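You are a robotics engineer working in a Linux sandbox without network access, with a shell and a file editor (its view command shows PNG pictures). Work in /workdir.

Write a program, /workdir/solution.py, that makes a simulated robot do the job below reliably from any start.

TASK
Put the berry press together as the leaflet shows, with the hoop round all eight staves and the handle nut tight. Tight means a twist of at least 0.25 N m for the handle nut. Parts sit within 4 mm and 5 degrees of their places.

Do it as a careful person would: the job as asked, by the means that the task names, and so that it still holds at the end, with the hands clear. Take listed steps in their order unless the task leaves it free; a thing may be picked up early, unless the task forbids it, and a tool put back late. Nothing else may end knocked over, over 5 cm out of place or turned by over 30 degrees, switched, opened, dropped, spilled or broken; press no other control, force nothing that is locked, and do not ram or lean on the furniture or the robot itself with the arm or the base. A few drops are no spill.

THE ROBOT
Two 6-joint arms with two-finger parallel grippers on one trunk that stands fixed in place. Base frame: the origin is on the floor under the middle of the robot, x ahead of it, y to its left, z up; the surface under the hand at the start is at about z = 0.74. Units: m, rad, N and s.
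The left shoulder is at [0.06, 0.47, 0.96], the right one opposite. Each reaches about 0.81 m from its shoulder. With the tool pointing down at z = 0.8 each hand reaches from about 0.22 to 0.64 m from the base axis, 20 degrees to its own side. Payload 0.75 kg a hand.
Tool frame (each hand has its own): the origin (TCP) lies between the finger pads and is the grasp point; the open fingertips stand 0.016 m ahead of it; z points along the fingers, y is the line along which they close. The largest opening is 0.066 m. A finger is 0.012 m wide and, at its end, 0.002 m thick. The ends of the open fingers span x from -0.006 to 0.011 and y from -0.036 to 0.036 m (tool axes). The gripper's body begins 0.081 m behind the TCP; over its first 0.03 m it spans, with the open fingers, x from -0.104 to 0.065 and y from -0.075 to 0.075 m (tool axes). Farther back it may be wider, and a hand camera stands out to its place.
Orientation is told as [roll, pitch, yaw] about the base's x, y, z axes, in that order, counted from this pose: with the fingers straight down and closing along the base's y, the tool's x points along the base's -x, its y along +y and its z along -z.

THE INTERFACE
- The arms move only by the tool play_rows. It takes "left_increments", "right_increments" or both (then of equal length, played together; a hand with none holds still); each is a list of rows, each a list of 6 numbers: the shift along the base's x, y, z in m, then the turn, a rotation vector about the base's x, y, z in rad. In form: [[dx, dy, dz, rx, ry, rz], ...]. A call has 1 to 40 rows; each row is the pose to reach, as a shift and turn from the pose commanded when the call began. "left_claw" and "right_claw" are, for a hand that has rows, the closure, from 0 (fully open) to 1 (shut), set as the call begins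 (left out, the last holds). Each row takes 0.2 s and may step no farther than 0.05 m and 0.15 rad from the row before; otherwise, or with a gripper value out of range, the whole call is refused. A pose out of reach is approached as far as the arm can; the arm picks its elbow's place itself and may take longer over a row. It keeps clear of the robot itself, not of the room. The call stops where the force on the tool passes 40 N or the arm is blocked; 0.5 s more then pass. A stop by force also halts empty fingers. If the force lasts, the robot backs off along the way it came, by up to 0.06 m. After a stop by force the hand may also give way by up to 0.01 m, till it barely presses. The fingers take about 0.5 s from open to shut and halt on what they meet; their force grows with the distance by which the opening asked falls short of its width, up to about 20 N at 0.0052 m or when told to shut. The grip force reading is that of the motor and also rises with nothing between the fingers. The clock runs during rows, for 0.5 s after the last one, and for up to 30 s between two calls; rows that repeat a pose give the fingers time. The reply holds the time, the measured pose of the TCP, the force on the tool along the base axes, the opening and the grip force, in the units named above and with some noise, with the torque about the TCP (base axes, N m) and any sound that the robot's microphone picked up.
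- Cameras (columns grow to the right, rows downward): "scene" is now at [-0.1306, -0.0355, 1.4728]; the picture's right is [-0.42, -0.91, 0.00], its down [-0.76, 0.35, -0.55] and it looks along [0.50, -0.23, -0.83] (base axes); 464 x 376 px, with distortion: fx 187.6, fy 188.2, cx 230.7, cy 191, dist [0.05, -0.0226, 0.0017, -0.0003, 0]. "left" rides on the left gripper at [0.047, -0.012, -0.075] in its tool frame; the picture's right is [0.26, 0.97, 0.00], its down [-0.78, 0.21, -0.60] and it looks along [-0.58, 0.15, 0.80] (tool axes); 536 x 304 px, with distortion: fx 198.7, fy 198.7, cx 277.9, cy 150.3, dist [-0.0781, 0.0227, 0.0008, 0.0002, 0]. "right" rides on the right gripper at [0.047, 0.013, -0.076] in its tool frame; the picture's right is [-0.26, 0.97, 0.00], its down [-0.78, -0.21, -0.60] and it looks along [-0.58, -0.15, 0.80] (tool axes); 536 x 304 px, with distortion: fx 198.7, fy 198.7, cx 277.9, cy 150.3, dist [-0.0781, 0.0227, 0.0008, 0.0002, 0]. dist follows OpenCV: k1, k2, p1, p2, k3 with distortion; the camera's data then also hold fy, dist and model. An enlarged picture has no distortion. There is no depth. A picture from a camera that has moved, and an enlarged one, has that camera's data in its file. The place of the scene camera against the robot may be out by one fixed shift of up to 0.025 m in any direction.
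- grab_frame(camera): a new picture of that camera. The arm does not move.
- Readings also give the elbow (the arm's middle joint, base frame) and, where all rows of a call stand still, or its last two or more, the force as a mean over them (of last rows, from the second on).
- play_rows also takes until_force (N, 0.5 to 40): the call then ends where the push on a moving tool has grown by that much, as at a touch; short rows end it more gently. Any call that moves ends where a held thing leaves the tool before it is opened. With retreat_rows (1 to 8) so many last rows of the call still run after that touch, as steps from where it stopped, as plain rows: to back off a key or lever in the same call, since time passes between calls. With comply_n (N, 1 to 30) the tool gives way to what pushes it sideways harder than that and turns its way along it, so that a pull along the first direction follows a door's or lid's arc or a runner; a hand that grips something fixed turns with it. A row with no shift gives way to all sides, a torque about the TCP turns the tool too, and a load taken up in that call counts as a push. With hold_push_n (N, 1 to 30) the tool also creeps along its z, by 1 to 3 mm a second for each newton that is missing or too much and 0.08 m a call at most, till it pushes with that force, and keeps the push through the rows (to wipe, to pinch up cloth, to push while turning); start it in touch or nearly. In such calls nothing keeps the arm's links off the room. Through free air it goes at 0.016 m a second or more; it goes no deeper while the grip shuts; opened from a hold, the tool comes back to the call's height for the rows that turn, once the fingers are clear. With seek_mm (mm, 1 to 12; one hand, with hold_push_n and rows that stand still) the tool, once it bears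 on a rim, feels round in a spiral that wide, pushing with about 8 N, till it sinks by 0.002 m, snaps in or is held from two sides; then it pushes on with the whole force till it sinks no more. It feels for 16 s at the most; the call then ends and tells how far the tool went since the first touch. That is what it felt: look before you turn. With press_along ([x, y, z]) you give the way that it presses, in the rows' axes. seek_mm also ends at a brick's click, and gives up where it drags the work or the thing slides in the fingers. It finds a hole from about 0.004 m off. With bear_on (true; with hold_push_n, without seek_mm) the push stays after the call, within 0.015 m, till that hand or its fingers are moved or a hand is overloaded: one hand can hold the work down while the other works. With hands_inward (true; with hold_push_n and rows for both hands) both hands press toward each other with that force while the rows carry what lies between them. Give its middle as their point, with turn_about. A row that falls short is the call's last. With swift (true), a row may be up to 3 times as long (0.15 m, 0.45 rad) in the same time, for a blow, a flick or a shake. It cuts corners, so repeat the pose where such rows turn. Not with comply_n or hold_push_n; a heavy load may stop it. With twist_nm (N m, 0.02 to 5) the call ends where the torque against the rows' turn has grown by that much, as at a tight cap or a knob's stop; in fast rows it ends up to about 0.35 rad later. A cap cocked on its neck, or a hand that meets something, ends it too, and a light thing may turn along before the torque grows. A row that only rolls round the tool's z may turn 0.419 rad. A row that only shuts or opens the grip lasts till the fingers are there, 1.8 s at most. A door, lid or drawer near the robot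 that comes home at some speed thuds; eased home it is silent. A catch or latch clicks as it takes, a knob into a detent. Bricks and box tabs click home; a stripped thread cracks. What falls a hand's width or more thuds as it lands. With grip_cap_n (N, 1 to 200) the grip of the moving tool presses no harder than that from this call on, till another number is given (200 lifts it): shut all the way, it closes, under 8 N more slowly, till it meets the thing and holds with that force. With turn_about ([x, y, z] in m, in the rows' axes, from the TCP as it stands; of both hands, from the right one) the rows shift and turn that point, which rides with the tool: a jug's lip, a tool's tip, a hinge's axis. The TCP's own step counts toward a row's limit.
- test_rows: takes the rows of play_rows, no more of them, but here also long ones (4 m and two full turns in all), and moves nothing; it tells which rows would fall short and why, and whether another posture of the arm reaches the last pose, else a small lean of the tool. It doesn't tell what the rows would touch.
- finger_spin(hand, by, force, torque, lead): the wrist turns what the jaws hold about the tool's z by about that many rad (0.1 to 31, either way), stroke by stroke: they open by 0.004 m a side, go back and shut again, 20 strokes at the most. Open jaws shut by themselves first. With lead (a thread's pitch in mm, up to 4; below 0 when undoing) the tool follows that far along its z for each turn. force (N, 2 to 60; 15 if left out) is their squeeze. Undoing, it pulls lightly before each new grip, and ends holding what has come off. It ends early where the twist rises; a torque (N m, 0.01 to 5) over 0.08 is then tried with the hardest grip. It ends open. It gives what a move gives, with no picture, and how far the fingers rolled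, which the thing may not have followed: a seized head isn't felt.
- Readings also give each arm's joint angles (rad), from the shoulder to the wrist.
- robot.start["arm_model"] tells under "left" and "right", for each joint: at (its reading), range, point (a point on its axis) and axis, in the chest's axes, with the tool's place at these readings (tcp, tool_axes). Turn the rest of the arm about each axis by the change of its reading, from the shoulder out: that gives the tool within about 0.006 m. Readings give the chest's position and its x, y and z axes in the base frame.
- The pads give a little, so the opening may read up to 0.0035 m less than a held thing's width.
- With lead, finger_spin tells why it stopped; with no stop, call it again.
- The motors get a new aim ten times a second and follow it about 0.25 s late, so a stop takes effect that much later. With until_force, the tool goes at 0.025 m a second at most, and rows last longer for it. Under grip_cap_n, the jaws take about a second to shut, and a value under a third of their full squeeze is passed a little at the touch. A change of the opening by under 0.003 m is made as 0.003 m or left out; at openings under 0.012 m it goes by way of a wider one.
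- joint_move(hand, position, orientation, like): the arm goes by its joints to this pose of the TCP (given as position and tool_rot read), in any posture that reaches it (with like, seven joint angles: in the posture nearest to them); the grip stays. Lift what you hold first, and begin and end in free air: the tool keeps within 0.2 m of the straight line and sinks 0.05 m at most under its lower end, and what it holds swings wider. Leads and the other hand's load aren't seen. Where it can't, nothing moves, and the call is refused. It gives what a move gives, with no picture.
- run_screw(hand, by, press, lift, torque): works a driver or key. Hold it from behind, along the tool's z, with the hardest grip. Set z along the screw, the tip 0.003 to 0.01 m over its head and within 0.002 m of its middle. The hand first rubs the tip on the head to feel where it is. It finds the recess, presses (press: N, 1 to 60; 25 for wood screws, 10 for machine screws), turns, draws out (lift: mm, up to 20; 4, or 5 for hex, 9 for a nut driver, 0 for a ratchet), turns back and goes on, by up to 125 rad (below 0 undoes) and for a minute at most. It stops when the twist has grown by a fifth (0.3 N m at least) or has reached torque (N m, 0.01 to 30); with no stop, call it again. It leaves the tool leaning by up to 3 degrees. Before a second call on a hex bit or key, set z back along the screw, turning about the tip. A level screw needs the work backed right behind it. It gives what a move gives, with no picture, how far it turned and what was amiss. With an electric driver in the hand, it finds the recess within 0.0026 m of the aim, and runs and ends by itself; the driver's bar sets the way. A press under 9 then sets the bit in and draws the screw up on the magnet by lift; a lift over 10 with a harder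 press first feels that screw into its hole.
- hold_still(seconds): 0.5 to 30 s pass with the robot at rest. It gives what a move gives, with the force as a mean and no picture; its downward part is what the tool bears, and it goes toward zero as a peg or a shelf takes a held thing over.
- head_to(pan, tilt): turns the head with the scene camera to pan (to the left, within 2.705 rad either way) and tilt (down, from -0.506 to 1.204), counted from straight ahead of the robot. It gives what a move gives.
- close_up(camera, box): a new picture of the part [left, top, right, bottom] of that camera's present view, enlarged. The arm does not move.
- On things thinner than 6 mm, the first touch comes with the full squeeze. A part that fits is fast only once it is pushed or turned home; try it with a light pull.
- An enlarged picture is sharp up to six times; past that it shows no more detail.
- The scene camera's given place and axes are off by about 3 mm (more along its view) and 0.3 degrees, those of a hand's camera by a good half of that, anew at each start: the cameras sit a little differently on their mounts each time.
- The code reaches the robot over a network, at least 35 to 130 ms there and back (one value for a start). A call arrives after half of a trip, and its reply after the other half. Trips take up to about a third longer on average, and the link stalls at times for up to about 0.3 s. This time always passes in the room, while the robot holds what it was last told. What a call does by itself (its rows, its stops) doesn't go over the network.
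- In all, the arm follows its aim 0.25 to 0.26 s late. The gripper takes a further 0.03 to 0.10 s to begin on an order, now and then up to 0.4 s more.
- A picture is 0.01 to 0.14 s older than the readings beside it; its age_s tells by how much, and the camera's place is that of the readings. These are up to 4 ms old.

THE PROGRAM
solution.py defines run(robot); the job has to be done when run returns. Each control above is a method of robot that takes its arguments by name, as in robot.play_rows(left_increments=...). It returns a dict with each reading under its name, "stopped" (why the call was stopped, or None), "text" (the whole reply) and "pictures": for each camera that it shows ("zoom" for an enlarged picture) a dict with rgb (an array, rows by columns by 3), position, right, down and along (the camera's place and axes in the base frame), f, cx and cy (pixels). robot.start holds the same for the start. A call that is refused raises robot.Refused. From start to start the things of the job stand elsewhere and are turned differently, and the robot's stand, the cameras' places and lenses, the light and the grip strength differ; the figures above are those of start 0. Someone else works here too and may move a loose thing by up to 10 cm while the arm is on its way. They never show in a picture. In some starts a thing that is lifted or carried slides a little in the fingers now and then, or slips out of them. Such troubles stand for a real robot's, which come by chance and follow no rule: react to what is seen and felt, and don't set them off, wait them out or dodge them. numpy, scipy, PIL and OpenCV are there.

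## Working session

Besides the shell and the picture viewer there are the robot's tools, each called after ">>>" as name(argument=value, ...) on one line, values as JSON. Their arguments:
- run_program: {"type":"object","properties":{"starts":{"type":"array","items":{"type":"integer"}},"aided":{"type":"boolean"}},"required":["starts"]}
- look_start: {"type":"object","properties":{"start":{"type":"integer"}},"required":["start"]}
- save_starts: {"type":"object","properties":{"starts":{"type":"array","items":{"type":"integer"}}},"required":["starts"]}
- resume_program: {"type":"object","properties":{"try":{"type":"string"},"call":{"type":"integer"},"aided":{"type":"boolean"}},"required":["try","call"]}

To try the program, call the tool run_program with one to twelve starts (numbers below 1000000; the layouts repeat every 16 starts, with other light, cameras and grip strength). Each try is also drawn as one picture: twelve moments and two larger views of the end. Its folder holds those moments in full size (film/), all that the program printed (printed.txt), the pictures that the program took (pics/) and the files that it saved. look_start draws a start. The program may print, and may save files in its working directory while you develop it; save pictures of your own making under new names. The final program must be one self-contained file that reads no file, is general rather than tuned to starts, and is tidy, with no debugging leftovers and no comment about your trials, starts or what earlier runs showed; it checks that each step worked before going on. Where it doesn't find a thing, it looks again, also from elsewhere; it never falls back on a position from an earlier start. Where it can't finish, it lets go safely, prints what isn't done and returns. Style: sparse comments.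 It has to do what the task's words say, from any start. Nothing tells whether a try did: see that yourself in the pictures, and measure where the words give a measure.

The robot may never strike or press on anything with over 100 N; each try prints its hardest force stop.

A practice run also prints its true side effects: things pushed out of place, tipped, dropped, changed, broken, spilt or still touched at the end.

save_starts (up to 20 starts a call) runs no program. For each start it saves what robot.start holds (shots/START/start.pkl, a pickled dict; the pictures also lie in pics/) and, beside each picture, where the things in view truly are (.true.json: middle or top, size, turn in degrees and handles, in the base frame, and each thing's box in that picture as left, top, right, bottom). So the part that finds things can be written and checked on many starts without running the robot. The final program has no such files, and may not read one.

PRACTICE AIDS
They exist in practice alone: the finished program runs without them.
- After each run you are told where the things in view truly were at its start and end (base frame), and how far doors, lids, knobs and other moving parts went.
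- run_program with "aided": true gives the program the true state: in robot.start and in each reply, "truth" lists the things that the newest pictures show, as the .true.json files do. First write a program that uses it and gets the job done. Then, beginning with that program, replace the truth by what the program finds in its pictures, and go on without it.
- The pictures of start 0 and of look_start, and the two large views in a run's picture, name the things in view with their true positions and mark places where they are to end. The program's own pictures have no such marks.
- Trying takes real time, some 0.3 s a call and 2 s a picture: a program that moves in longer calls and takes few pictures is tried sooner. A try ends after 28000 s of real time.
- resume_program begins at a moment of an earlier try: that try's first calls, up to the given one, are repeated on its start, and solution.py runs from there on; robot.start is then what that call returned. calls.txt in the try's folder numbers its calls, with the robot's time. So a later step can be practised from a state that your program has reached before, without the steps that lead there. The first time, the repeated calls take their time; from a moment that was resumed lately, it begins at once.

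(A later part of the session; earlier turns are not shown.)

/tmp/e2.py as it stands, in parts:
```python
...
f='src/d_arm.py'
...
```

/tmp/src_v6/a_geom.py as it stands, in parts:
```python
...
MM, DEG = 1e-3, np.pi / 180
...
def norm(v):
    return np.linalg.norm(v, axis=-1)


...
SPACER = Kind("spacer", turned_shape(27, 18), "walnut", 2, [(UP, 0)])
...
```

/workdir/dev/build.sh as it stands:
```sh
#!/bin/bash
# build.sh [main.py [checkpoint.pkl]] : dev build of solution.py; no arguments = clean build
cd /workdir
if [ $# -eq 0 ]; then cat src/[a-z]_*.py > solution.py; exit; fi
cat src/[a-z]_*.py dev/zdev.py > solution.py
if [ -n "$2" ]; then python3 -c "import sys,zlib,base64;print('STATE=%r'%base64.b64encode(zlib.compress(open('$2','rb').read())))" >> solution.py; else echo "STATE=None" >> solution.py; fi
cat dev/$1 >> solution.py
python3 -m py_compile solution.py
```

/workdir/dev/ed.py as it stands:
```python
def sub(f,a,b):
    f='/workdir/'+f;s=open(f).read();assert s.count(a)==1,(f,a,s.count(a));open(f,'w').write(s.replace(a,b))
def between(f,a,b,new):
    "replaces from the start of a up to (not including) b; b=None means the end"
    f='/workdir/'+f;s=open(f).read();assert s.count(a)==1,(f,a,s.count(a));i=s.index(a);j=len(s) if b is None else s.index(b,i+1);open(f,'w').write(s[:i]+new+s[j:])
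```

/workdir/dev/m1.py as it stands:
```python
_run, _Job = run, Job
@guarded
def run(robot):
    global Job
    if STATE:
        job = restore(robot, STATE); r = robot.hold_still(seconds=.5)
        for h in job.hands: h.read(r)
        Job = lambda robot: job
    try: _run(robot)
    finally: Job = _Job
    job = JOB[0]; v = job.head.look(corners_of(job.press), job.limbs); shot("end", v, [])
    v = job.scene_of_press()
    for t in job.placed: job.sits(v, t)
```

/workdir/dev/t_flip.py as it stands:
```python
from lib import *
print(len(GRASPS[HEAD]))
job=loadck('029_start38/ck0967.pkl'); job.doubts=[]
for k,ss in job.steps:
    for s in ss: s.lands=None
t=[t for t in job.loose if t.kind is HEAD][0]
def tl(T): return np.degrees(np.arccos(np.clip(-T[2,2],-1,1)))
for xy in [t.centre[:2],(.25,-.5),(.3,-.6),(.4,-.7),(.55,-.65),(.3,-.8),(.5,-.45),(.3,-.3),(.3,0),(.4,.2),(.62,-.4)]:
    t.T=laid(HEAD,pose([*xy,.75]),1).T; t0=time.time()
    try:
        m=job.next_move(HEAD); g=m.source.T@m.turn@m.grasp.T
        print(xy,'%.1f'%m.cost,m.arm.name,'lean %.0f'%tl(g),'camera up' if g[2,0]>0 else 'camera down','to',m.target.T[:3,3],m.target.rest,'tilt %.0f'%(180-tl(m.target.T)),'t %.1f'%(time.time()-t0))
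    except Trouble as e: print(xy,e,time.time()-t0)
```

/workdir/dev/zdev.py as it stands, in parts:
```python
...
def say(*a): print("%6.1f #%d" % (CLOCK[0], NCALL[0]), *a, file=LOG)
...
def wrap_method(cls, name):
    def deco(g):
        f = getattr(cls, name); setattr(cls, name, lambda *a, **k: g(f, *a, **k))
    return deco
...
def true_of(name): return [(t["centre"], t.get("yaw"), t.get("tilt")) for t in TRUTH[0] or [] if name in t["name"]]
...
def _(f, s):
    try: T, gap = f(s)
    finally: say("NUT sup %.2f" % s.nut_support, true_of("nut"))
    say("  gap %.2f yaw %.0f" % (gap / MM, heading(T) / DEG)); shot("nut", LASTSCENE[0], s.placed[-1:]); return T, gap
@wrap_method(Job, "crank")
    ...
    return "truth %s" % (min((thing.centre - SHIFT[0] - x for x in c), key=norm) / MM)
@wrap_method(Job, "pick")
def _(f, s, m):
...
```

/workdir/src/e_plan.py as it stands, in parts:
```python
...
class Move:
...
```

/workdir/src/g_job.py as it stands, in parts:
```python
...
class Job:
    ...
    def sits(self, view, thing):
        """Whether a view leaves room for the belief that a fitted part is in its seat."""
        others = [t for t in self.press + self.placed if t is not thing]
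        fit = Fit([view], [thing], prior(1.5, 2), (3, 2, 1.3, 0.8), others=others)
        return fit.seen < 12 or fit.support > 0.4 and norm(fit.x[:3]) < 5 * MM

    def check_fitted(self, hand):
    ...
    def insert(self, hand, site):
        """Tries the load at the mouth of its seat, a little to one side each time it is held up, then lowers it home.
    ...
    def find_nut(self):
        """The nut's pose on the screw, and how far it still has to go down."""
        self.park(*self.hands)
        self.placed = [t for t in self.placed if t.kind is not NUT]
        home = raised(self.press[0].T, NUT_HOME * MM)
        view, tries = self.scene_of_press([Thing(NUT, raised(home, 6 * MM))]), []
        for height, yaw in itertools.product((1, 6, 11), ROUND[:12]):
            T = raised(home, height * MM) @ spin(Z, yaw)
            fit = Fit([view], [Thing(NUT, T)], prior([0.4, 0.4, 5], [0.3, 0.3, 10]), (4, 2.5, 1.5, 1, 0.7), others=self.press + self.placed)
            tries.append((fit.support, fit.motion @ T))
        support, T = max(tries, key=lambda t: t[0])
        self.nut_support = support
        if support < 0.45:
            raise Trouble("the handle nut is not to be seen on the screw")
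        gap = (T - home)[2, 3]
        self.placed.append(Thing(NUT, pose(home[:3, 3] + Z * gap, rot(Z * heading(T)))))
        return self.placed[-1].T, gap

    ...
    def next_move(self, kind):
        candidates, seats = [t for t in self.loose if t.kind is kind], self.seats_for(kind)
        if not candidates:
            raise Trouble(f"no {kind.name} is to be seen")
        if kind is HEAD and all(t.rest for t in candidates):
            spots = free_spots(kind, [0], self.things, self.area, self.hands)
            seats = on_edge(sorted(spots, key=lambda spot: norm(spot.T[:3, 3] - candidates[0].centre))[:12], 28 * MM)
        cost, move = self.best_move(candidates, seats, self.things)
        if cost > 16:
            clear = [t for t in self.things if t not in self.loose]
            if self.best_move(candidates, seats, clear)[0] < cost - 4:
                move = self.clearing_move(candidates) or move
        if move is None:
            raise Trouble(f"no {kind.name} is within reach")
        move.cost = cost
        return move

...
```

```bash
cd /workdir; cat src/b_see.py src/c_find.py
```

```text
# ---------------------------------------------------------------- seeing

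def ramp(v, low, high):
    return np.clip((v - low) / (high - low), 0, 1)


# Memberships from brightness l and log(R/G), log(G/B), each counted from the table's own.
COLOURS = {
    "wood": lambda l, a, b: ramp(b + 0.3 * (l - 0.55).clip(0) * (b > 0), 0.06, 0.13) * ramp(a, 0.48, 0.38),
    "walnut": lambda l, a, b: ramp(a, 0.1, 0.17) * ramp(a, 0.5, 0.4) * ramp(b, -0.03, 0.03) * ramp(b, 0.24, 0.18) * ramp(l, 0.45, 0.2),
    "brass": lambda l, a, b: ramp(b - 0.6 * a - 0.12 * l.clip(-1, 0.4), 0.13, 0.22),
    "red": lambda l, a, b: ramp(a, 0.25, 0.42) * ramp(b, 0.12, 0.04),
    "iron": lambda l, a, b: ramp(-a - b, 0.11, 0.2) * ramp(l, 0.45, 0.15) * ramp(b - a, 0.09, 0.04),
    "green": lambda l, a, b: ramp(b - a, 0.03, 0.08) * ramp(a, -0.1, -0.16),
    "white": lambda l, a, b: ramp(l, 0.25, 0.4) * ramp(a + b, -0.1, -0.16),
    "table": lambda l, a, b: ramp(np.hypot(a, b), 0.16, 0.1) * ramp(l, 0.65, 0.5),
}


class View:
    """An undistorted picture, the pose it was taken from and the things known to be in the way."""

    def __init__(self, rgb, T, f, centre, blockers=(), tint=None):
        self.T, self.f, self.centre, self.blockers = T, f, np.array(centre, float), list(blockers)
        self.size = np.array(rgb.shape[1::-1])
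        self.rgb = cv2.GaussianBlur(rgb.astype(np.float32), (0, 0), 0.7) + 6
        soft = np.array(cv2.split(cv2.GaussianBlur(self.rgb - 6, (0, 0), 0.9)))
        r, g, b = np.log(soft + 4) + 0.55 * (soft / 255) ** 5  # undoes the camera's flattening of highlights
        self.features = np.array([(r + g + b) / 3, r - g, g - b])
        self.tint = self.table_tint(tint)
        self.features -= self.tint[:, None, None]
        self.maps = {}

    @property
    def eye(self):
        return self.T[:3, 3]

    def table_tint(self, known):
        grid = np.stack(np.meshgrid(*(np.arange(2, n, 5) for n in self.size)), -1).reshape(-1, 2)
        spots = self.on_plane(grid, TABLE)
        grid = grid[(np.abs(spots[:, :2] - [0.48, -0.22]) < [0.26, 0.62]).all(1) & (self.mask(self.blockers)[grid[:, 1], grid[:, 0]] == 0)]
        found = self.features[:, grid[:, 1], grid[:, 0]].T
        tint = np.array([4.5, 0.16, 0.22]) if known is None else known
        for width in (0.2, 0.14, 0.1, 0.07) if known is None else (0.08, 0.06):
            near = norm(found[:, 1:] - tint[1:]) < width
            if near.sum() > 150:
                tint = np.median(found[near], axis=0)
        return tint.astype(np.float32)

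    def colour(self, name):
        if name not in self.maps:
            self.maps[name] = COLOURS[name](*self.features).astype(np.float32)
        return self.maps[name]

    def project(self, points):
        local = (points - self.eye) @ self.T[:3, :3]
        return local[..., :2] / local[..., 2:].clip(0.003) * self.f + self.centre

    def on_plane(self, pixels, z):
        rays = np.c_[(pixels - self.centre) / self.f, np.ones(len(pixels))] @ self.T[:3, :3].T
        return self.eye + rays * ((z - self.eye[2]) / rays[:, 2:].clip(None, -1e-3))

    def scale(self, points):
        return self.f / ((points - self.eye) @ self.T[:3, 2]).clip(0.003)

    def holds(self, pixels, margin=3):
        return ((pixels > margin) & (pixels < self.size - 1 - margin)).all(-1)

    def at(self, image, pixels, outside=0):
        u = np.rint(pixels.clip(0, self.size - 1)).astype(int)
        return np.where(self.holds(pixels, 0), image[u[..., 1], u[..., 0]], outside)

    def mask(self, things, grow=0):
        mask = np.zeros(self.size[::-1], np.uint8)
        for thing in things:
            for piece in thing.kind.shape.pieces:
                u = self.project(apply(thing.T, piece)).clip(-8000, 8000)
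                cv2.fillConvexPoly(mask, cv2.convexHull((u * 8).astype(np.int32)), 1, shift=3)
        return cv2.dilate(mask, np.ones((2 * grow + 1,) * 2, np.uint8))

    def unhidden(self, points, others, grow=1.5 * MM):
        free = self.holds(self.project(points))
        for other in others:
            rays, to = unit(points - self.eye), other.centre - self.eye
            test = free & (norm(np.cross(rays, to)) < other.kind.shape.radius + grow)
            if test.any():
                back = inv(other.T)
                ends = apply(back, points[test] - rays[test] * 2 * grow)
                free[test] = ~other.kind.shape.hides(apply(back, self.eye)[0], ends, grow)
        return free


def match_edges(view, thing, reach, others):
    """For each visible model edge point, the likeliest picture edge along its normal."""
    R = thing.T[:3, :3]
    points, out, outline, face = thing.kind.shape.edges(apply(inv(thing.T), view.eye)[0])
    points, out, top = apply(thing.T, points), out @ R.T, face @ R[2] > 0.7
    keep = view.unhidden(points, others + view.blockers)
    if keep.sum() < 4:
        return None
    points, out, outline, top = points[keep], out[keep], outline[keep], top[keep]
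    u, scale = view.project(points), view.scale(points)
    normal = unit(view.project(points + out * 1e-4) - u)
    sigma = (reach * scale).clip(1.2)
    step = np.clip(np.median(sigma) / 7, 0.5, 3)
    span, side = max(1, round(1.1 / step)), max(1, round(2.6 / step))
    n = int(2.3 * min(sigma.max(), 2 * np.median(sigma)) / step) + side + span
    s = np.arange(-n, n + 1) * step
    line = (u[:, None] + normal[:, None] * s[:, None]).astype(np.float32)

    def across(image, k):
        values = cv2.remap(image, line, None, cv2.INTER_LINEAR, borderMode=cv2.BORDER_REPLICATE)
        return np.roll(values, k, 1), np.roll(values, -k, 1)

    inner, outer = across(view.rgb, span)
    change = 2 * (outer - inner) / (outer + inner)
    light = change.mean(2)
    strength = np.sqrt(light ** 2 + 6 * ((change - light[..., None]) ** 2).sum(2))
    before, after = np.roll(strength, 1, 1), np.roll(strength, -1, 1)
    peak = (strength > before) & (strength >= after) & (np.abs(s) < (n - side - 0.5) * step)
    fitting = np.where(top[:, None], np.where(light < 0, 0.9, 0.2), 0.6)
    if thing.kind.colour:
        inner, outer = across(view.colour(thing.kind.colour), side)
        fitting = np.where(outline[:, None], 0.12 + 0.88 * inner * (1 - 0.6 * outer), fitting)
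    merit = peak * ramp(strength, 0.03, 0.3) * fitting
    best = (merit * np.exp(-0.5 * (s / sigma[:, None]) ** 2)).argmax(1)
    pick = np.arange(len(u)), best
    curve = (before + after - 2 * strength)[pick].clip(None, -1e-6)
    shift = s[best] + step * (0.5 * (before - after)[pick] / curve).clip(-0.5, 0.5)
    plane = unit(np.cross(np.c_[u + normal * shift[:, None] - view.centre, np.full(len(u), view.f)],
                          np.c_[-normal[:, 1], normal[:, 0], 0 * shift])) @ view.T[:3, :3].T
    noise = np.hypot(0.25 * MM, 0.5 / scale)
    return points, plane, dot(plane, view.eye - points), merit[pick], noise, outline


def prior(shift, turn, frame=np.eye(4), pivot=np.zeros(3)):
    """Information on a motion about a pivot, from spreads (mm, degrees) in a frame's axes."""
    A = np.kron(np.eye(2), frame[:3, :3].T)
    A[:3, 3:] = A[:3, :3] @ skew(pivot - frame[:3, 3])
    return A.T @ np.diag(np.r_[np.broadcast_to(shift, 3) * MM, np.broadcast_to(turn, 3) * DEG] ** -2.0) @ A


class Fit:
    """Moves things as one body, about the first one's centre, until their edges meet those in the views."""

    def __init__(self, views, things, belief, reaches, others=()):
        self.pivot, self.x = things[0].centre, np.zeros(6)
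        self.info, self.support, self.seen = np.zeros((6, 6)), 0.0, 0
        for reach in np.array(reaches) * MM:
            moved = [Thing(t.kind, self.motion @ t.T) for t in things]
            found = [match_edges(view, t, reach, [m for m in moved if m is not t] + list(others)) for view in views for t in moved]
            found = [f for f in found if f]
            if not found:
                return
            points, plane, gap, merit, noise, outline = (np.concatenate(c) for c in zip(*found))
            J = np.c_[plane, np.cross(points - self.pivot - self.x[:3], plane)]
            tolerance, dx = np.hypot(reach / 2.5, noise), np.zeros(6)
            for _ in range(4):
                weight = merit / (1 + ((gap - J @ dx) / tolerance) ** 2) / tolerance ** 2 / 4
                self.info = (J.T * weight) @ J
                dx = np.linalg.solve(self.info + belief, J.T @ (weight * gap) - belief @ self.x)
            self.x = self.x + dx
        good = ramp(merit, 0.1, 0.4) * ramp(np.abs(gap - J @ dx) / noise, 3.2, 1.6)
        share = np.where(outline, 1, 0.4)
        self.support, self.seen = good @ share / share.sum(), len(good)

    @property
    def motion(self):
        return pose(self.pivot + self.x[:3], rot(self.x[3:])) @ pose(-self.pivot)


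ZONE = np.array([[0.18, -0.98], [0.84, 0.6]])
ON_TABLE = prior([8, 8, 1.5], [0.3, 0.3, 15])


def in_zone(points):
    return ((points[..., :2] > ZONE[0]) & (points[..., :2] < ZONE[1])).all(-1)


def mosaic(pictures):
    """Joins enlarged pictures from one place into a single one: rgb, focal length, centre."""
    f = max(p["f"] for p in pictures)
    frames = np.array([(np.array([[0, 0], p["rgb"].shape[1::-1]]) - [p["cx"], p["cy"]]) * f / p["f"] for p in pictures])
    centre = -frames[:, 0].min(0)
    rgb = np.zeros((*(frames[:, 1].max(0) + centre).astype(int)[::-1], 3), np.uint8)
    for p, frame in zip(pictures, frames):
        move = np.c_[np.eye(2) * f / p["f"], frame[0] + centre]
        tile = cv2.warpAffine(np.ascontiguousarray(p["rgb"]), move, rgb.shape[1::-1], flags=cv2.INTER_CUBIC)
        shown = cv2.erode(tile.max(2), np.ones((7, 7))) > 0
        both = shown & (rgb[..., 1] > 30)
        gain = np.median(rgb[both, 1] / (tile[both, 1] + 0.1)) if both.any() else 1
        rgb[shown] = (tile[shown] * gain).clip(0, 255)
    return rgb, f, centre


def blobs(view, found, least, height=0.02):
    """Pixel lists of the patches that are at least so large (m2), largest first."""
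    n, labels, stats, middles = cv2.connectedComponentsWithStats(found.astype(np.uint8))
    spots = view.on_plane(middles, TABLE + height)
    area = stats[:, 4] / view.scale(spots) ** 2
    order = [k for k in np.argsort(-area) if k and area[k] > least and in_zone(spots[k])]
    return [cv2.findNonZero((labels == k).astype(np.uint8)).reshape(-1, 2) for k in order]


def laid(kind, T, rest):
    """The thing resting on the table that comes nearest to a pose."""
    R = T[:3, :3] @ kind.rests[rest][0][:3, :3].T
    middle = apply(T, kind.shape.centre)[0]
    return Thing(kind, pose(np.r_[middle[:2], TABLE], rot(Z * np.arctan2(R[1, 0] - R[0, 1], R[0, 0] + R[1, 1]))) @ kind.rests[rest][0], rest)


def settle(view, thing, others, reaches=(3, 2, 1.3, 0.8), belief=ON_TABLE):
    """Refits a thing that rests on the table and scores how well the picture bears it out."""
    fit = Fit([view], [thing], belief, reaches, others=others)
    T = fit.motion @ thing.T
    new = Thing(thing.kind, T, thing.rest)
    points, out, outline, _ = thing.kind.shape.edges(apply(inv(T), view.eye)[0])
    inside = apply(T, (points - out * 2.2 * MM)[outline])
    shown = view.unhidden(apply(T, points[outline]), others + view.blockers)
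    if shown.sum() >= 8:
        new.score = fit.support * view.at(view.colour(thing.kind.colour), view.project(inside[shown])).mean() ** 0.5
    new.shown = shown.mean()
    flat = laid(thing.kind, T, thing.rest)
    new.T, new.rise = flat.T, (new.centre - flat.centre)[2]
    return new


def guesses(view, kind, pixels, unknown):
    """Resting poses of a kind that would cover a patch of its colour."""
    colour = view.colour(kind.colour)
    inner, outer = np.where(unknown, 0.6, colour), np.where(unknown, 0.3, colour)
    hull = np.zeros(colour.shape, np.uint8)
    cv2.fillConvexPoly(hull, cv2.convexHull(pixels), 1)
    cell = 3 * MM if kind.shape.radius < 0.1 else 5 * MM
    pixels = cv2.findNonZero(hull).reshape(-1, 2)
    pixels = pixels[::max(1, len(pixels) // 20000)]
    for index, (rest, period) in enumerate(kind.rests):
        spots = view.on_plane(pixels, TABLE + apply(rest, kind.shape.centre)[0, 2])[:, :2]
        spots = np.unique(np.rint(spots[in_zone(spots)] / cell) @ [1, 1j])
        if not 0 < len(spots) < 20000:
            continue
        spots = np.c_[spots.real * cell, spots.imag * cell, np.full(len(spots), TABLE)]
        middle, ranked = spots.mean(0), []
        for yaw in np.arange(0, period or 0.1, (7.5 if kind.shape.radius > 0.08 else 15) * DEG):
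            T = spin(Z, yaw) @ rest
            points, out, outline, _ = kind.shape.edges(apply(inv(T), view.eye - middle)[0])
            pick = np.flatnonzero(outline)[::max(1, outline.sum() // 36)]
            points, out = apply(T, points[pick]), out[pick] @ T[:3, :3].T

            def cover(image, where, depth, stride=1):
                return view.at(image, view.project(where[:, None] + (points - out * depth * MM)[::stride]), 0.45).mean(1)

            near = spots[np.argsort(-cover(inner, spots, 3, 4) + 0.4 * cover(outer, spots, -4, 4))[:40]]
            score = (cover(inner, near, 1.5) + cover(inner, near, 4.5)) / 2 - 0.5 * cover(outer, near, -2.5)
            ranked.append(Thing(kind, pose(near[score.argmax()]) @ T, index, score.max()))
        ranked.sort(key=lambda t: -t.score)
        chosen = []
        for t in ranked:
            if len(chosen) < 3 and t.score > max(0.45, ranked[0].score - 0.12):
                if all(norm(offset(t.T, c.T) * [1, 1, 1, 0.03, 0.03, 0.03]) > 0.013 for c in chosen):
                    chosen.append(t)
        yield from chosen


def overlap(a, b):
    if norm(a.centre - b.centre) > a.kind.shape.radius + b.kind.shape.radius:
        return False
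    depth = -min(b.distance(apply(a.T, a.kind.shape.points)).min(), a.distance(apply(b.T, b.kind.shape.points)).min())
    return depth > (12 if RACK in (a.kind, b.kind) else 4) * MM


def discover(view, kinds, known):
    """Explains the coloured patches that the known things leave over; doubtful ones anew, once what hides them is found."""
    found = []
    for name in ("wood", "walnut", "red", "brass", "green", "iron", "wood", "walnut"):
        found, spent = [t for t in found if t.kind.colour != name or t.score > 0.8], np.zeros(view.size[::-1], bool)
        solid = cv2.morphologyEx((view.colour(name) > 0.5).astype(np.uint8), cv2.MORPH_OPEN, np.ones((3, 3))) > 0
        for _ in range(24 * any(k.colour == name for k in kinds)):
            others = known + found
            unknown = view.mask(others + view.blockers, 2) > 0
            patches = blobs(view, solid & ~unknown & ~spent, 2.2e-4)
            if not patches:
                break
            fresh = solid & ~unknown
            best, merit = None, 0
            for kind in (k for k in kinds if k.colour == name):
                for guess in guesses(view, kind, patches[0], unknown):
                    thing = settle(view, guess, others)
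                    if thing.score > max(0.45, merit - 0.25) and thing.shown > 0.25 and not any(overlap(thing, o) for o in others):
                        mask = view.mask([thing]) > 0
                        new = (mask & fresh).sum() / max(1, mask.sum())
                        worth = thing.score + 0.25 * new - 0.1 * (thing.rest > 0)
                        if new > 0.2 and worth > merit:
                            best, merit = thing, worth
            if best:
                found.append(best)
            else:
                spent[patches[0][:, 1], patches[0][:, 0]] = True
    found = [settle(view, t, [o for o in known + found if o is not t], (2, 1.3, 0.8)) for t in found]
    return [t for t in found if t.score > 0.55 or t.kind is RACK]


def press_at(T):
    return [Thing(BASE, T), Thing(SCREW, T)]


def find_base(view):
    """The base's pose as this view has it, height and tilt included."""
    for pixels in blobs(view, cv2.morphologyEx((view.colour("red") > 0.5).astype(np.uint8), cv2.MORPH_OPEN, np.ones((3, 3))), 8e-3, 0.05):
        spots = view.on_plane(cv2.convexHull(pixels).reshape(-1, 2), TABLE + 0.043)[:, :2]
        moments = cv2.moments((spots / MM).astype(np.float32))
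        tries = []
        for yaw in np.arange(0, 360, 20) * DEG:
            T = pose([moments["m10"] / moments["m00"] * MM, moments["m01"] / moments["m00"] * MM, TABLE], rot(Z * yaw))
            fit = Fit([view], press_at(T), prior([20, 20, 10], [0.3, 0.3, 15]), (9, 6, 4, 2.5, 1.5, 1, 0.7))
            tries.append((fit.seen * (fit.support - 0.3), fit.support, fit.motion @ T))
        _, support, T = max(tries, key=lambda t: t[0])
        if support > 0.4:
            return T


def find_leaflet(view, base):
    """The space that the leaflet's stand may take up: all that its white hides of the table."""
    grid = np.mgrid[0.3:0.86:0.004, base[1, 3] - 0.5:base[1, 3] + 0.45:0.004].transpose(1, 2, 0)
    white = view.at(view.colour("white") * (view.mask(press_at(base), 3) == 0), view.project(np.dstack([grid, np.full(grid.shape[:2], TABLE)])))
    white = ndimage.binary_opening(ndimage.binary_closing(white > 0.5, np.ones((3, 3))), np.ones((3, 3)))
    labels, n = ndimage.label(white)
    sizes = np.bincount(labels.ravel())[1:]
    if n and sizes.max() > 150:
        flat = grid[labels == sizes.argmax() + 1]
        flat = flat[ConvexHull(flat).vertices] / MM
        prism = np.vstack([np.c_[flat, np.full(len(flat), z)] for z in (0, 300)])
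        return Thing(Kind("leaflet", Shape([prism], step=0.05)), pose(Z * TABLE))
```

```bash
cd /workdir; python3 - <<'E'
import sys; sys.path.insert(0,'dev')
from ed import *
sub('src/g_job.py', '''        return fit.seen < 12 or fit.support > 0.4 and norm(fit.x[:3]) < 5 * MM
''','''        least = 0.13 if thing.kind is SPACER else 0.4  # dark wood shows faintly against the shaded disc
        return fit.seen < 12 or fit.support > least and norm(fit.x[:3]) < 5 * MM
''')
sub('src/g_job.py', '''        self.nut_support = support
''','')
sub('src/g_job.py', '''        move.cost = cost
''','')
sub('dev/zdev.py', '''    try: T, gap = f(s)
    finally: say("NUT sup %.2f" % s.nut_support, true_of("nut"))
''','''    T, gap = f(s); say("NUT", true_of("nut"))
''')
sub('dev/zdev.py', '''@wrap_method(Job, "pick")''','''LASTCOST = [-1]
@wrap_method(Job, "best_move")
def _(f, s, *a):
    cost, m = f(s, *a)
    if m is not None: m.cost = cost
    return cost, m
@wrap_method(Job, "pick")''')
E
grep -n "cost" dev/t_plan.py dev/t_flip.py | head; cat src/e_plan.py
```

```text
dev/t_plan.py:32:            if m.cost>LIM: out+='  %s%s %.1f %s\n'%('' if k is kind else 'CLEAR ',k.name,m.cost,desc(m))
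dev/t_flip.py:12:        print(xy,'%.1f'%m.cost,m.arm.name,'lean %.0f'%tl(g),'camera up' if g[2,0]>0 else 'camera down','to',m.target.T[:3,3],m.target.rest,'tilt %.0f'%(180-tl(m.target.T)),'t %.1f'%(time.time()-t0))


# ---------------------------------------------------------------- grasps and plans

class Grasp:
    """The tool's pose on a part: jaws close along an axis, the fingertips at a point (mm), the tool leaning to one side."""

    def __init__(self, width, axis, tip, side, lean, flip, cost=0.0, skew=0):
        z = -np.cos(lean * DEG) * Z - np.sin(lean * DEG) * side
        R = np.array([np.cross(axis * flip, z), axis * flip, z]).T
        self.T, self.width, self.cost = pose(np.array(tip) * MM - R @ TIP, R), width * MM, cost
        self.skew = skew  # how far askew (degrees) a part may stand for the jaws to square it
        self.loose = min(0.066, self.width + 8 * MM)

    def wide(self, skew=0, spare=16):
        return min(0.066, self.width + (spare + abs(skew) / 2) * MM)

    def fits(self, gap):
        return -4.5 * MM < gap - self.width < 3 * MM

    def closed_on(self, T):
        """Where a part that stood at T, in the tool's frame, lies once the jaws have centred and squared it."""
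        pads = T @ self.T
        return pose(pads[:3, 3] * [1, 0, 1], rot(np.cross(pads[:3, 1], Y)) @ pads[:3, :3]) @ inv(self.T)


def grasps_on_top(width, axis, low, leans, beyond=0.0, at=0 * X, **options):
    """Grasps from above whose lowest fingertip corner lies at a given height."""
    sides = [(lean, np.cross(Z, axis) * (np.sign(lean) or 1), np.sin(abs(lean) * DEG)) for lean in leans]
    return [Grasp(width, axis, at - side * beyond * sine + Z * (low + 5.5 * sine), side, abs(lean), flip, **options)
            for lean, side, sine in sides for flip in (1, -1)[:1 + bool(lean or at.any())]]


def grasps_from_side(width, axis, height, beyond, leans, **options):
    """Grasps that also take the part when it lies."""
    side = np.cross(Z, axis)
    return [Grasp(width, axis, -side * (beyond - 5.5 * abs(np.cos(lean * DEG))) + Z * height, side, lean, flip, **options)
            for lean in leans for flip in (1, -1)]


def bearing(degrees):
    return rot(Z * degrees * DEG) @ X


ROUND, HALF = np.arange(24) * 15 * DEG, np.array([0, np.pi])
LEANS = (0, 9, 14, 18, 24, 30, 35, 40, 46, 54)
GRASPS = {
    STAVE: grasps_on_top(6, X, 84, LEANS[::2] + (54, 60, 68, 76), 7, skew=40) + grasps_on_top(6, X, 85, (60, 64, 68, 72), 1, skew=40, cost=4)
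    + grasps_on_top(33, Y, 85, LEANS[::2] + (54, 64, 74), cost=0.7)
    + [grasp for width, axis, beyond in ((37, Y, 3.5), (12, X, 10)) for height, leans in ((68, (50, 62, 76, 90)), (40, (90, 110, 130)))
       for grasp in grasps_from_side(width, axis, height, beyond, leans, cost=1.0)],
    SLEEVE: grasps_on_top(34, Y, 52, LEANS + (66,)) + grasps_from_side(34, Y, 48, 9, (50, 62, 76, 90, 115), cost=1.5),
    DISC: grasps_on_top(44, Y, 15, LEANS),
    SPACER: grasps_on_top(54, Y, 4, LEANS) + grasps_on_top(54, Y, 8, LEANS[1:], cost=0.7),
    HEAD: grasps_on_top(36, Y, 9.8, LEANS) + grasps_on_top(56, Y, 2.5, LEANS, cost=0.5) + grasps_from_side(56, Y, 7.5, 6, (128, 135.5, 150, 170)),
    RING: grasps_on_top(32, Y, 2, LEANS),
    # A finger on a lug's end and one inside hold the hoop level.
    HOOP: grasps_on_top(33.5, X, 7, (0, 14, -14, 28, -28, 42, -42), at=X * 78.75),
    NUT: grasps_on_top(34, Y, 7, LEANS) + [grasp for a in (60, 120) for grasp in grasps_on_top(35, bearing(a), 11, LEANS, cost=1.5)],
}
GRASPS = {kind: [g for g in grasps if kind.shape.distance(apply(g.T, hand_points(g.loose))).min() > MM] for kind, grasps in GRASPS.items()}
SYMMETRY = {STAVE: HALF, HOOP: HALF, NUT: HALF}
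BACK = np.array([0, 0.015, 0.035, 0.06])
SPARE = {16: 0.0, 8: 4.0}  # mm by which the jaws open wider than the part, and the cost of it
REGRASP = 4.0


class Site:
    """A pose of a part: on the table in one of its ways of resting, or on the press, where it slides in from a mouth."""

    def __init__(self, T, rest=None, thing=None, skew=0, mouth=0.0, entry=0.03, cost=0.0, lands=None):
        self.T, self.rest, self.thing, self.skew = T, rest, thing, skew
        self.mouth, self.entry, self.cost, self.lands = mouth, entry, cost, lands


class Move:
    def __init__(self, arm, grasp, source, turn, target):
        self.arm, self.grasp, self.source, self.turn, self.target = arm, grasp, source, turn, target


def sites_of(thing):
    skews = (0, 13, -13, 26, -26, 40, -40) if thing.kind is STAVE and thing.rest == 0 else (0,)
    return [Site(thing.T @ spin(Z, skew * DEG), thing.rest, thing, skew, cost=abs(skew) / 13 + bool(skew)) for skew in skews]


def backed(T, distance):
    return T @ pose(np.multiply.outer(-np.asarray(distance), Z))


def reach_cost(arm, T, entry, leeway=0.0):
    """The cost of working at tool poses, as far as the joints and the tool's lean go."""
    q = arm.joints(np.array([T, backed(T, BACK[-1]), pose(np.multiply.outer(entry, Z)) @ T]))
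    lean = np.arccos(-T[..., 2, 2].clip(-1, 1)).clip(0, 1.1)
    return np.where(np.abs(q - q[0]).max((0, -1)) < 1.1 + leeway, arm.strain(q, leeway).max(0) + lean ** 2, np.inf)


def room_cost(arm, T, opening, terrain, least=2):
    """The same, as far as the things round about go."""
    clear = terrain.clearance(arm.body(arm.joints(backed(T[..., None, :, :], BACK)), hand_points(opening))).min(-1)
    return np.where(clear < least, np.inf, 5 * ramp(clear, 12, 2) ** 2)


def room_to_take(arm, T, grasp, skew, terrain):
    """The same for fingers opened wide, and opened only as far as need be."""
    return np.array([room_cost(arm, T, grasp.wide(skew, spare), terrain) + cost for spare, cost in SPARE.items()])


def terrain_at(site, kind, things):
    """What the hand has to keep clear of at a site; at the hoop's seat a fingertip leans a stave aside."""
    return Terrain([t for t in things if t is not site.thing and not (kind is HOOP and site.rest is None and t.kind is STAVE)])


def plan(arms, kind, sources, targets, things, spots=(), later=(), doubts=()):
    """The cheapest chain of moves from a source to a target, by way of at most two spots on the table: its cost and first move.

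    With things that will stand there later, the chain has to begin with a move to a spot."""
    sites, choices = [*sources, *targets, *spots], list(itertools.product(arms, GRASPS[kind]))
    turns = spin(Z, SYMMETRY.get(kind, ROUND))
    places, entries = np.array([s.T for s in sites])[:, None] @ turns, np.array([[s.entry] for s in sites])
    costs = np.full((len(sites), len(choices), len(turns)), np.inf)
    skews, own = np.array([(abs(s.skew), s.cost) for s in sites]).T
    for k, (arm, grasp) in enumerate(choices):
        able = (skews <= grasp.skew) & ((places[:, 0, 2:] @ grasp.T @ np.insert(hand_points(grasp.wide())[::7], 3, 1, 1).T).min((1, 2)) > TABLE)
        costs[able, k] = reach_cost(arm, places[able] @ grasp.T, entries[able], 0.08) + own[able, None] + grasp.cost / 2 + 1.5 * doubts.count((arm, grasp))
    least, checked, terrains = costs.min(2), set(), {}
    a, b = len(sources), len(sources) + len(targets)
    while True:
        onward, trail, chains = least[a:b].min(0), [], []
        for _ in range(3 if spots else 1):
            total = least[:a] + onward
            site, choice = np.unravel_index(total.argmin(), total.shape)
            chain = [(site, choice)]
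            for spot_for, choice_at in trail[::-1]:
                site = spot_for[choice]
                chain += [(b + site, choice), (b + site, choice := choice_at[site])]
            chains.append((total.min(), chain + [(a + least[a:b, choice].argmin(), choice)]))
            if spots:
                leaving = least[b:] + onward
                through = least[b:] + leaving.min(1)[:, None] + REGRASP
                trail.append((through.argmin(0), leaving.argmin(1)))
                onward = through.min(0)
        total, chain = min(chains[bool(later):], key=lambda c: c[0])
        if not np.isfinite(total):
            return total, None
        if checked.issuperset(chain):
            (start, choice), (end, _) = chain[:2]
            return total, Move(*choices[choice], sites[start], turns[costs[start, choice].argmin()], sites[end])
        for site, choice in set(chain) - checked:
            (arm, grasp), key = choices[choice], sites[site].thing or site < b
            if key not in terrains:
                terrains[key] = terrain_at(sites[site], kind, [*things, *later] if site >= a else things)
            able = np.isfinite(costs[site, choice])
            tools, terrain = places[site, able] @ grasp.T, terrains[key]
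            costs[site, choice, able] += (room_cost(arm, tools, grasp.loose, terrain) if a <= site < b
                                          else room_to_take(arm, tools, grasp, sites[site].skew, terrain).min(0))
            least[site, choice] = costs[site, choice].min()
            checked.add((site, choice))


def free_spots(kind, rests, things, area, arms):
    """Poses on the table with room round them, closer together where both arms reach."""
    terrain, edges = Terrain(things), ConvexHull(area).equations
    grid = np.mgrid[0.26:0.66:0.02, -0.8:0.5:0.02, TABLE:TABLE + 1:2].reshape(3, -1).T
    grid = grid[(grid[:, :2] @ edges[:, :2].T + edges[:, 2]).max(1) < -0.015]
    far = np.max([norm(grid - arm.shoulder) for arm in arms], axis=0)
    spots = []
    for index in rests:
        rest, period = kind.rests[index]
        shape, kept = apply(rest, kind.shape.corners) + Z * 2 * MM, np.zeros((1, 3))
        shape = np.vstack([shape, apply(rest, kind.shape.points[::4]) + Z * 2 * MM])
        poses = pose(grid)[:, None] @ spin(Z, np.arange(0, period or 0.1, (30 if index else 20) * DEG))
        clear = np.array([terrain.clearance(apply(T, shape)) for T in poses])
        for k in np.argsort(far - 0.1 * (clear.min(1) >= 28)):
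            if clear[k].max() >= 20 and norm(kept - grid[k]).min() > np.clip(0.35 * (far[k] - 0.55), 0.03, 0.1):
                kept = np.vstack([kept, grid[k]])
                spots += [Site(T @ rest, index, cost=ramp(c, 28, 14)) for T, c in zip(poses[k], clear[k]) if c >= 14]
    return spots


def on_edge(spots, radius):
    """Poses just above the table from which a round part, once let go, topples onto these spots."""
    stands = [(pose(X * radius + Z * height * MM) @ spin(Y, tilt * DEG) @ pose(-X * radius), cost)
              for tilt, height, cost in ((67, 17, 0), (69, 26, 2))]
    return [Site(spot.T @ turn @ T, spot.rest, cost=spot.cost + cost, lands=spot.T)
            for spot in spots for turn in spin(Z, ROUND[::2]) for T, cost in stands]
```

```bash
cd /workdir; cat dev/t_plan.py
```

```text
from lib import *
from multiprocessing import Pool
cv2.setNumThreads(1)
def world(s):
    B,lf,F=pickle.load(open('/workdir/dev/true%d.pkl'%s,'rb'))
    things=[Thing(KK[n],T,r) for n,T,r in F]
    fixed=press_at(B)+[Thing(Kind('leaflet',Shape([lf/MM],step=.05)),pose(Z*TABLE))]+[t for t in things if t.kind in(RACK,PEG)]
    return B,fixed,[t for t in things if t.kind in PARTS]
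def desc(m):
    return '%s w%.0f tilt %.0f skew %d from %s rest %s to %s %s'%(m.arm.name[0],m.grasp.width*1e3,np.degrees(np.arccos(min(1,-(m.source.T@m.turn@m.grasp.T)[2,2]))),m.source.skew,m.source.thing.centre[:2],m.source.rest,m.target.T[:2,3],m.target.rest)
def one(s):
    B,fixed,loose=world(s%16);job=Job.__new__(Job);job.hands=[Arm('left'),Arm('right')];job.press,job.fixed,job.placed,job.loose=fixed[:2],fixed[2:],[],loose
    if s>=16:
        r=np.random.default_rng(s)
        for h in job.hands: h.bias=r.normal(0,[1.1,.45,.55,3,1.5,2.6])*DEG
    job.area=np.zeros((0,2));job.note([]);job.doubts=[];job.steps=leaflet_steps(B);out='start %d B %s\n'%(s,B[:2,3]);t0=time.time();nm=0
    def do(m,seats):
        k=m.source.thing.kind;loose.remove(m.source.thing)
        if m.target.rest is None: job.placed.append(Thing(k,raised(m.target.T,-.015*(k is HOOP))));seats.remove(m.target if k is not NUT else seats[0])
        else: loose.append(Thing(k,m.target.T,m.target.rest))
    for kind,seats in job.steps:
        for _ in range(5*(kind is STAVE and not job.placed[1:])):
            m=job.early_move()
            if not m: break
            nm+=1;out+='  early %s %s\n'%(m.source.thing.kind.name,desc(m));do(m,[])
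        for _ in range(16):
            if not seats: break
            try: m=job.next_move(kind)
            except Trouble as e:
                out+='  FAIL %s %s\n'%(e,[(t.centre[:2].round(2),t.rest) for t in loose if t.kind is kind]);job.placed+=[Thing(kind,x.T) for x in seats];seats.clear();break
            nm+=1;k=m.source.thing.kind
            if m.cost>LIM: out+='  %s%s %.1f %s\n'%('' if k is kind else 'CLEAR ',k.name,m.cost,desc(m))
            do(m,seats)
        else: out+='  LOOP\n';break
    return out+'  moves %d time %.0f'%(nm,time.time()-t0)
LIM=float(__import__('os').environ.get('LIM',14))
if __name__=='__main__':
    for m in Pool(2).imap(one,[int(a) for a in sys.argv[1:]] or range(16)): print(m,flush=True)
```

```bash
cd /workdir; export OMP_NUM_THREADS=1 OPENBLAS_NUM_THREADS=1; python3 - <<'E'
import sys; sys.path.insert(0,'dev')
from ed import *
sub('dev/t_plan.py', '''def one(s):''','''_bm=Job.best_move
def bm(s,*a):
    c,m=_bm(s,*a)
    if m is not None: m.cost=c
    return c,m
Job.best_move=bm
Move.cost=99
def one(s):''')
E
cd dev; time LIM=16 python3 t_plan.py 2>&1 | cut -c1-150
```

```text
start 0 B [ 0.49 -0.3 ]
  early spacer r w54 tilt 9 skew 0 from [ 0.55 -0.18] rest 0 to [0.32 0.  ] 0
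  moves 21 time 17
start 1 B [ 0.44 -0.15]
  moves 16 time 9
start 2 B [ 0.44 -0.15]
  early spacer r w54 tilt 14 skew 0 from [ 0.55 -0.07] rest 0 to [ 0.26 -0.08] 0
  moves 20 time 15
start 3 B [ 0.44 -0.35]
  moves 18 time 10
start 4 B [ 0.49 -0.  ]
  stave 16.0 l w6 tilt 76 skew -13 from [0.76 0.17] rest 0 to [0.32 0.04] 0
  moves 19 time 11
start 5 B [ 0.44 -0.25]
  moves 19 time 11
start 6 B [ 0.44 -0.15]
  moves 19 time 12
start 7 B [ 0.44 -0.2 ]
  moves 18 time 10
start 8 B [ 0.44 -0.15]
  moves 19 time 11
start 9 B [ 0.49 -0.2 ]
  early stave r w6 tilt 24 skew -13 from [ 0.6  -0.13] rest 0 to [ 0.32 -0.04] 0
  early spacer r w54 tilt 24 skew 0 from [ 0.66 -0.19] rest 0 to [ 0.42 -0.36] 0
  moves 21 time 16
start 10 B [ 0.44 -0.2 ]
  moves 19 time 12
start 11 B [ 0.49 -0.05]
  moves 18 time 10
start 12 B [ 0.49 -0.15]
  moves 17 time 9
start 13 B [ 0.49 -0.3 ]
  moves 18 time 9
start 14 B [ 0.44 -0.15]
  moves 18 time 11
start 15 B [ 0.49 -0.3 ]
  early spacer r w54 tilt 14 skew 0 from [ 0.6  -0.19] rest 0 to [ 0.46 -0.58] 0
  stave 17.7 l w6 tilt 76 skew 40 from [0.72 0.07] rest 0 to [0.3 0. ] 0
  moves 20 time 13
real	1m37.594s
user	2m52.155s
sys	0m13.077s
```

```bash
cd /workdir; dev/build.sh m1.py; cp -r src /tmp/src_v7; df -h /workdir | tail -1; du -sh runs
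```

```text
/dev/vda        252G  4.5G   77G   6% /
2.9G	runs
```

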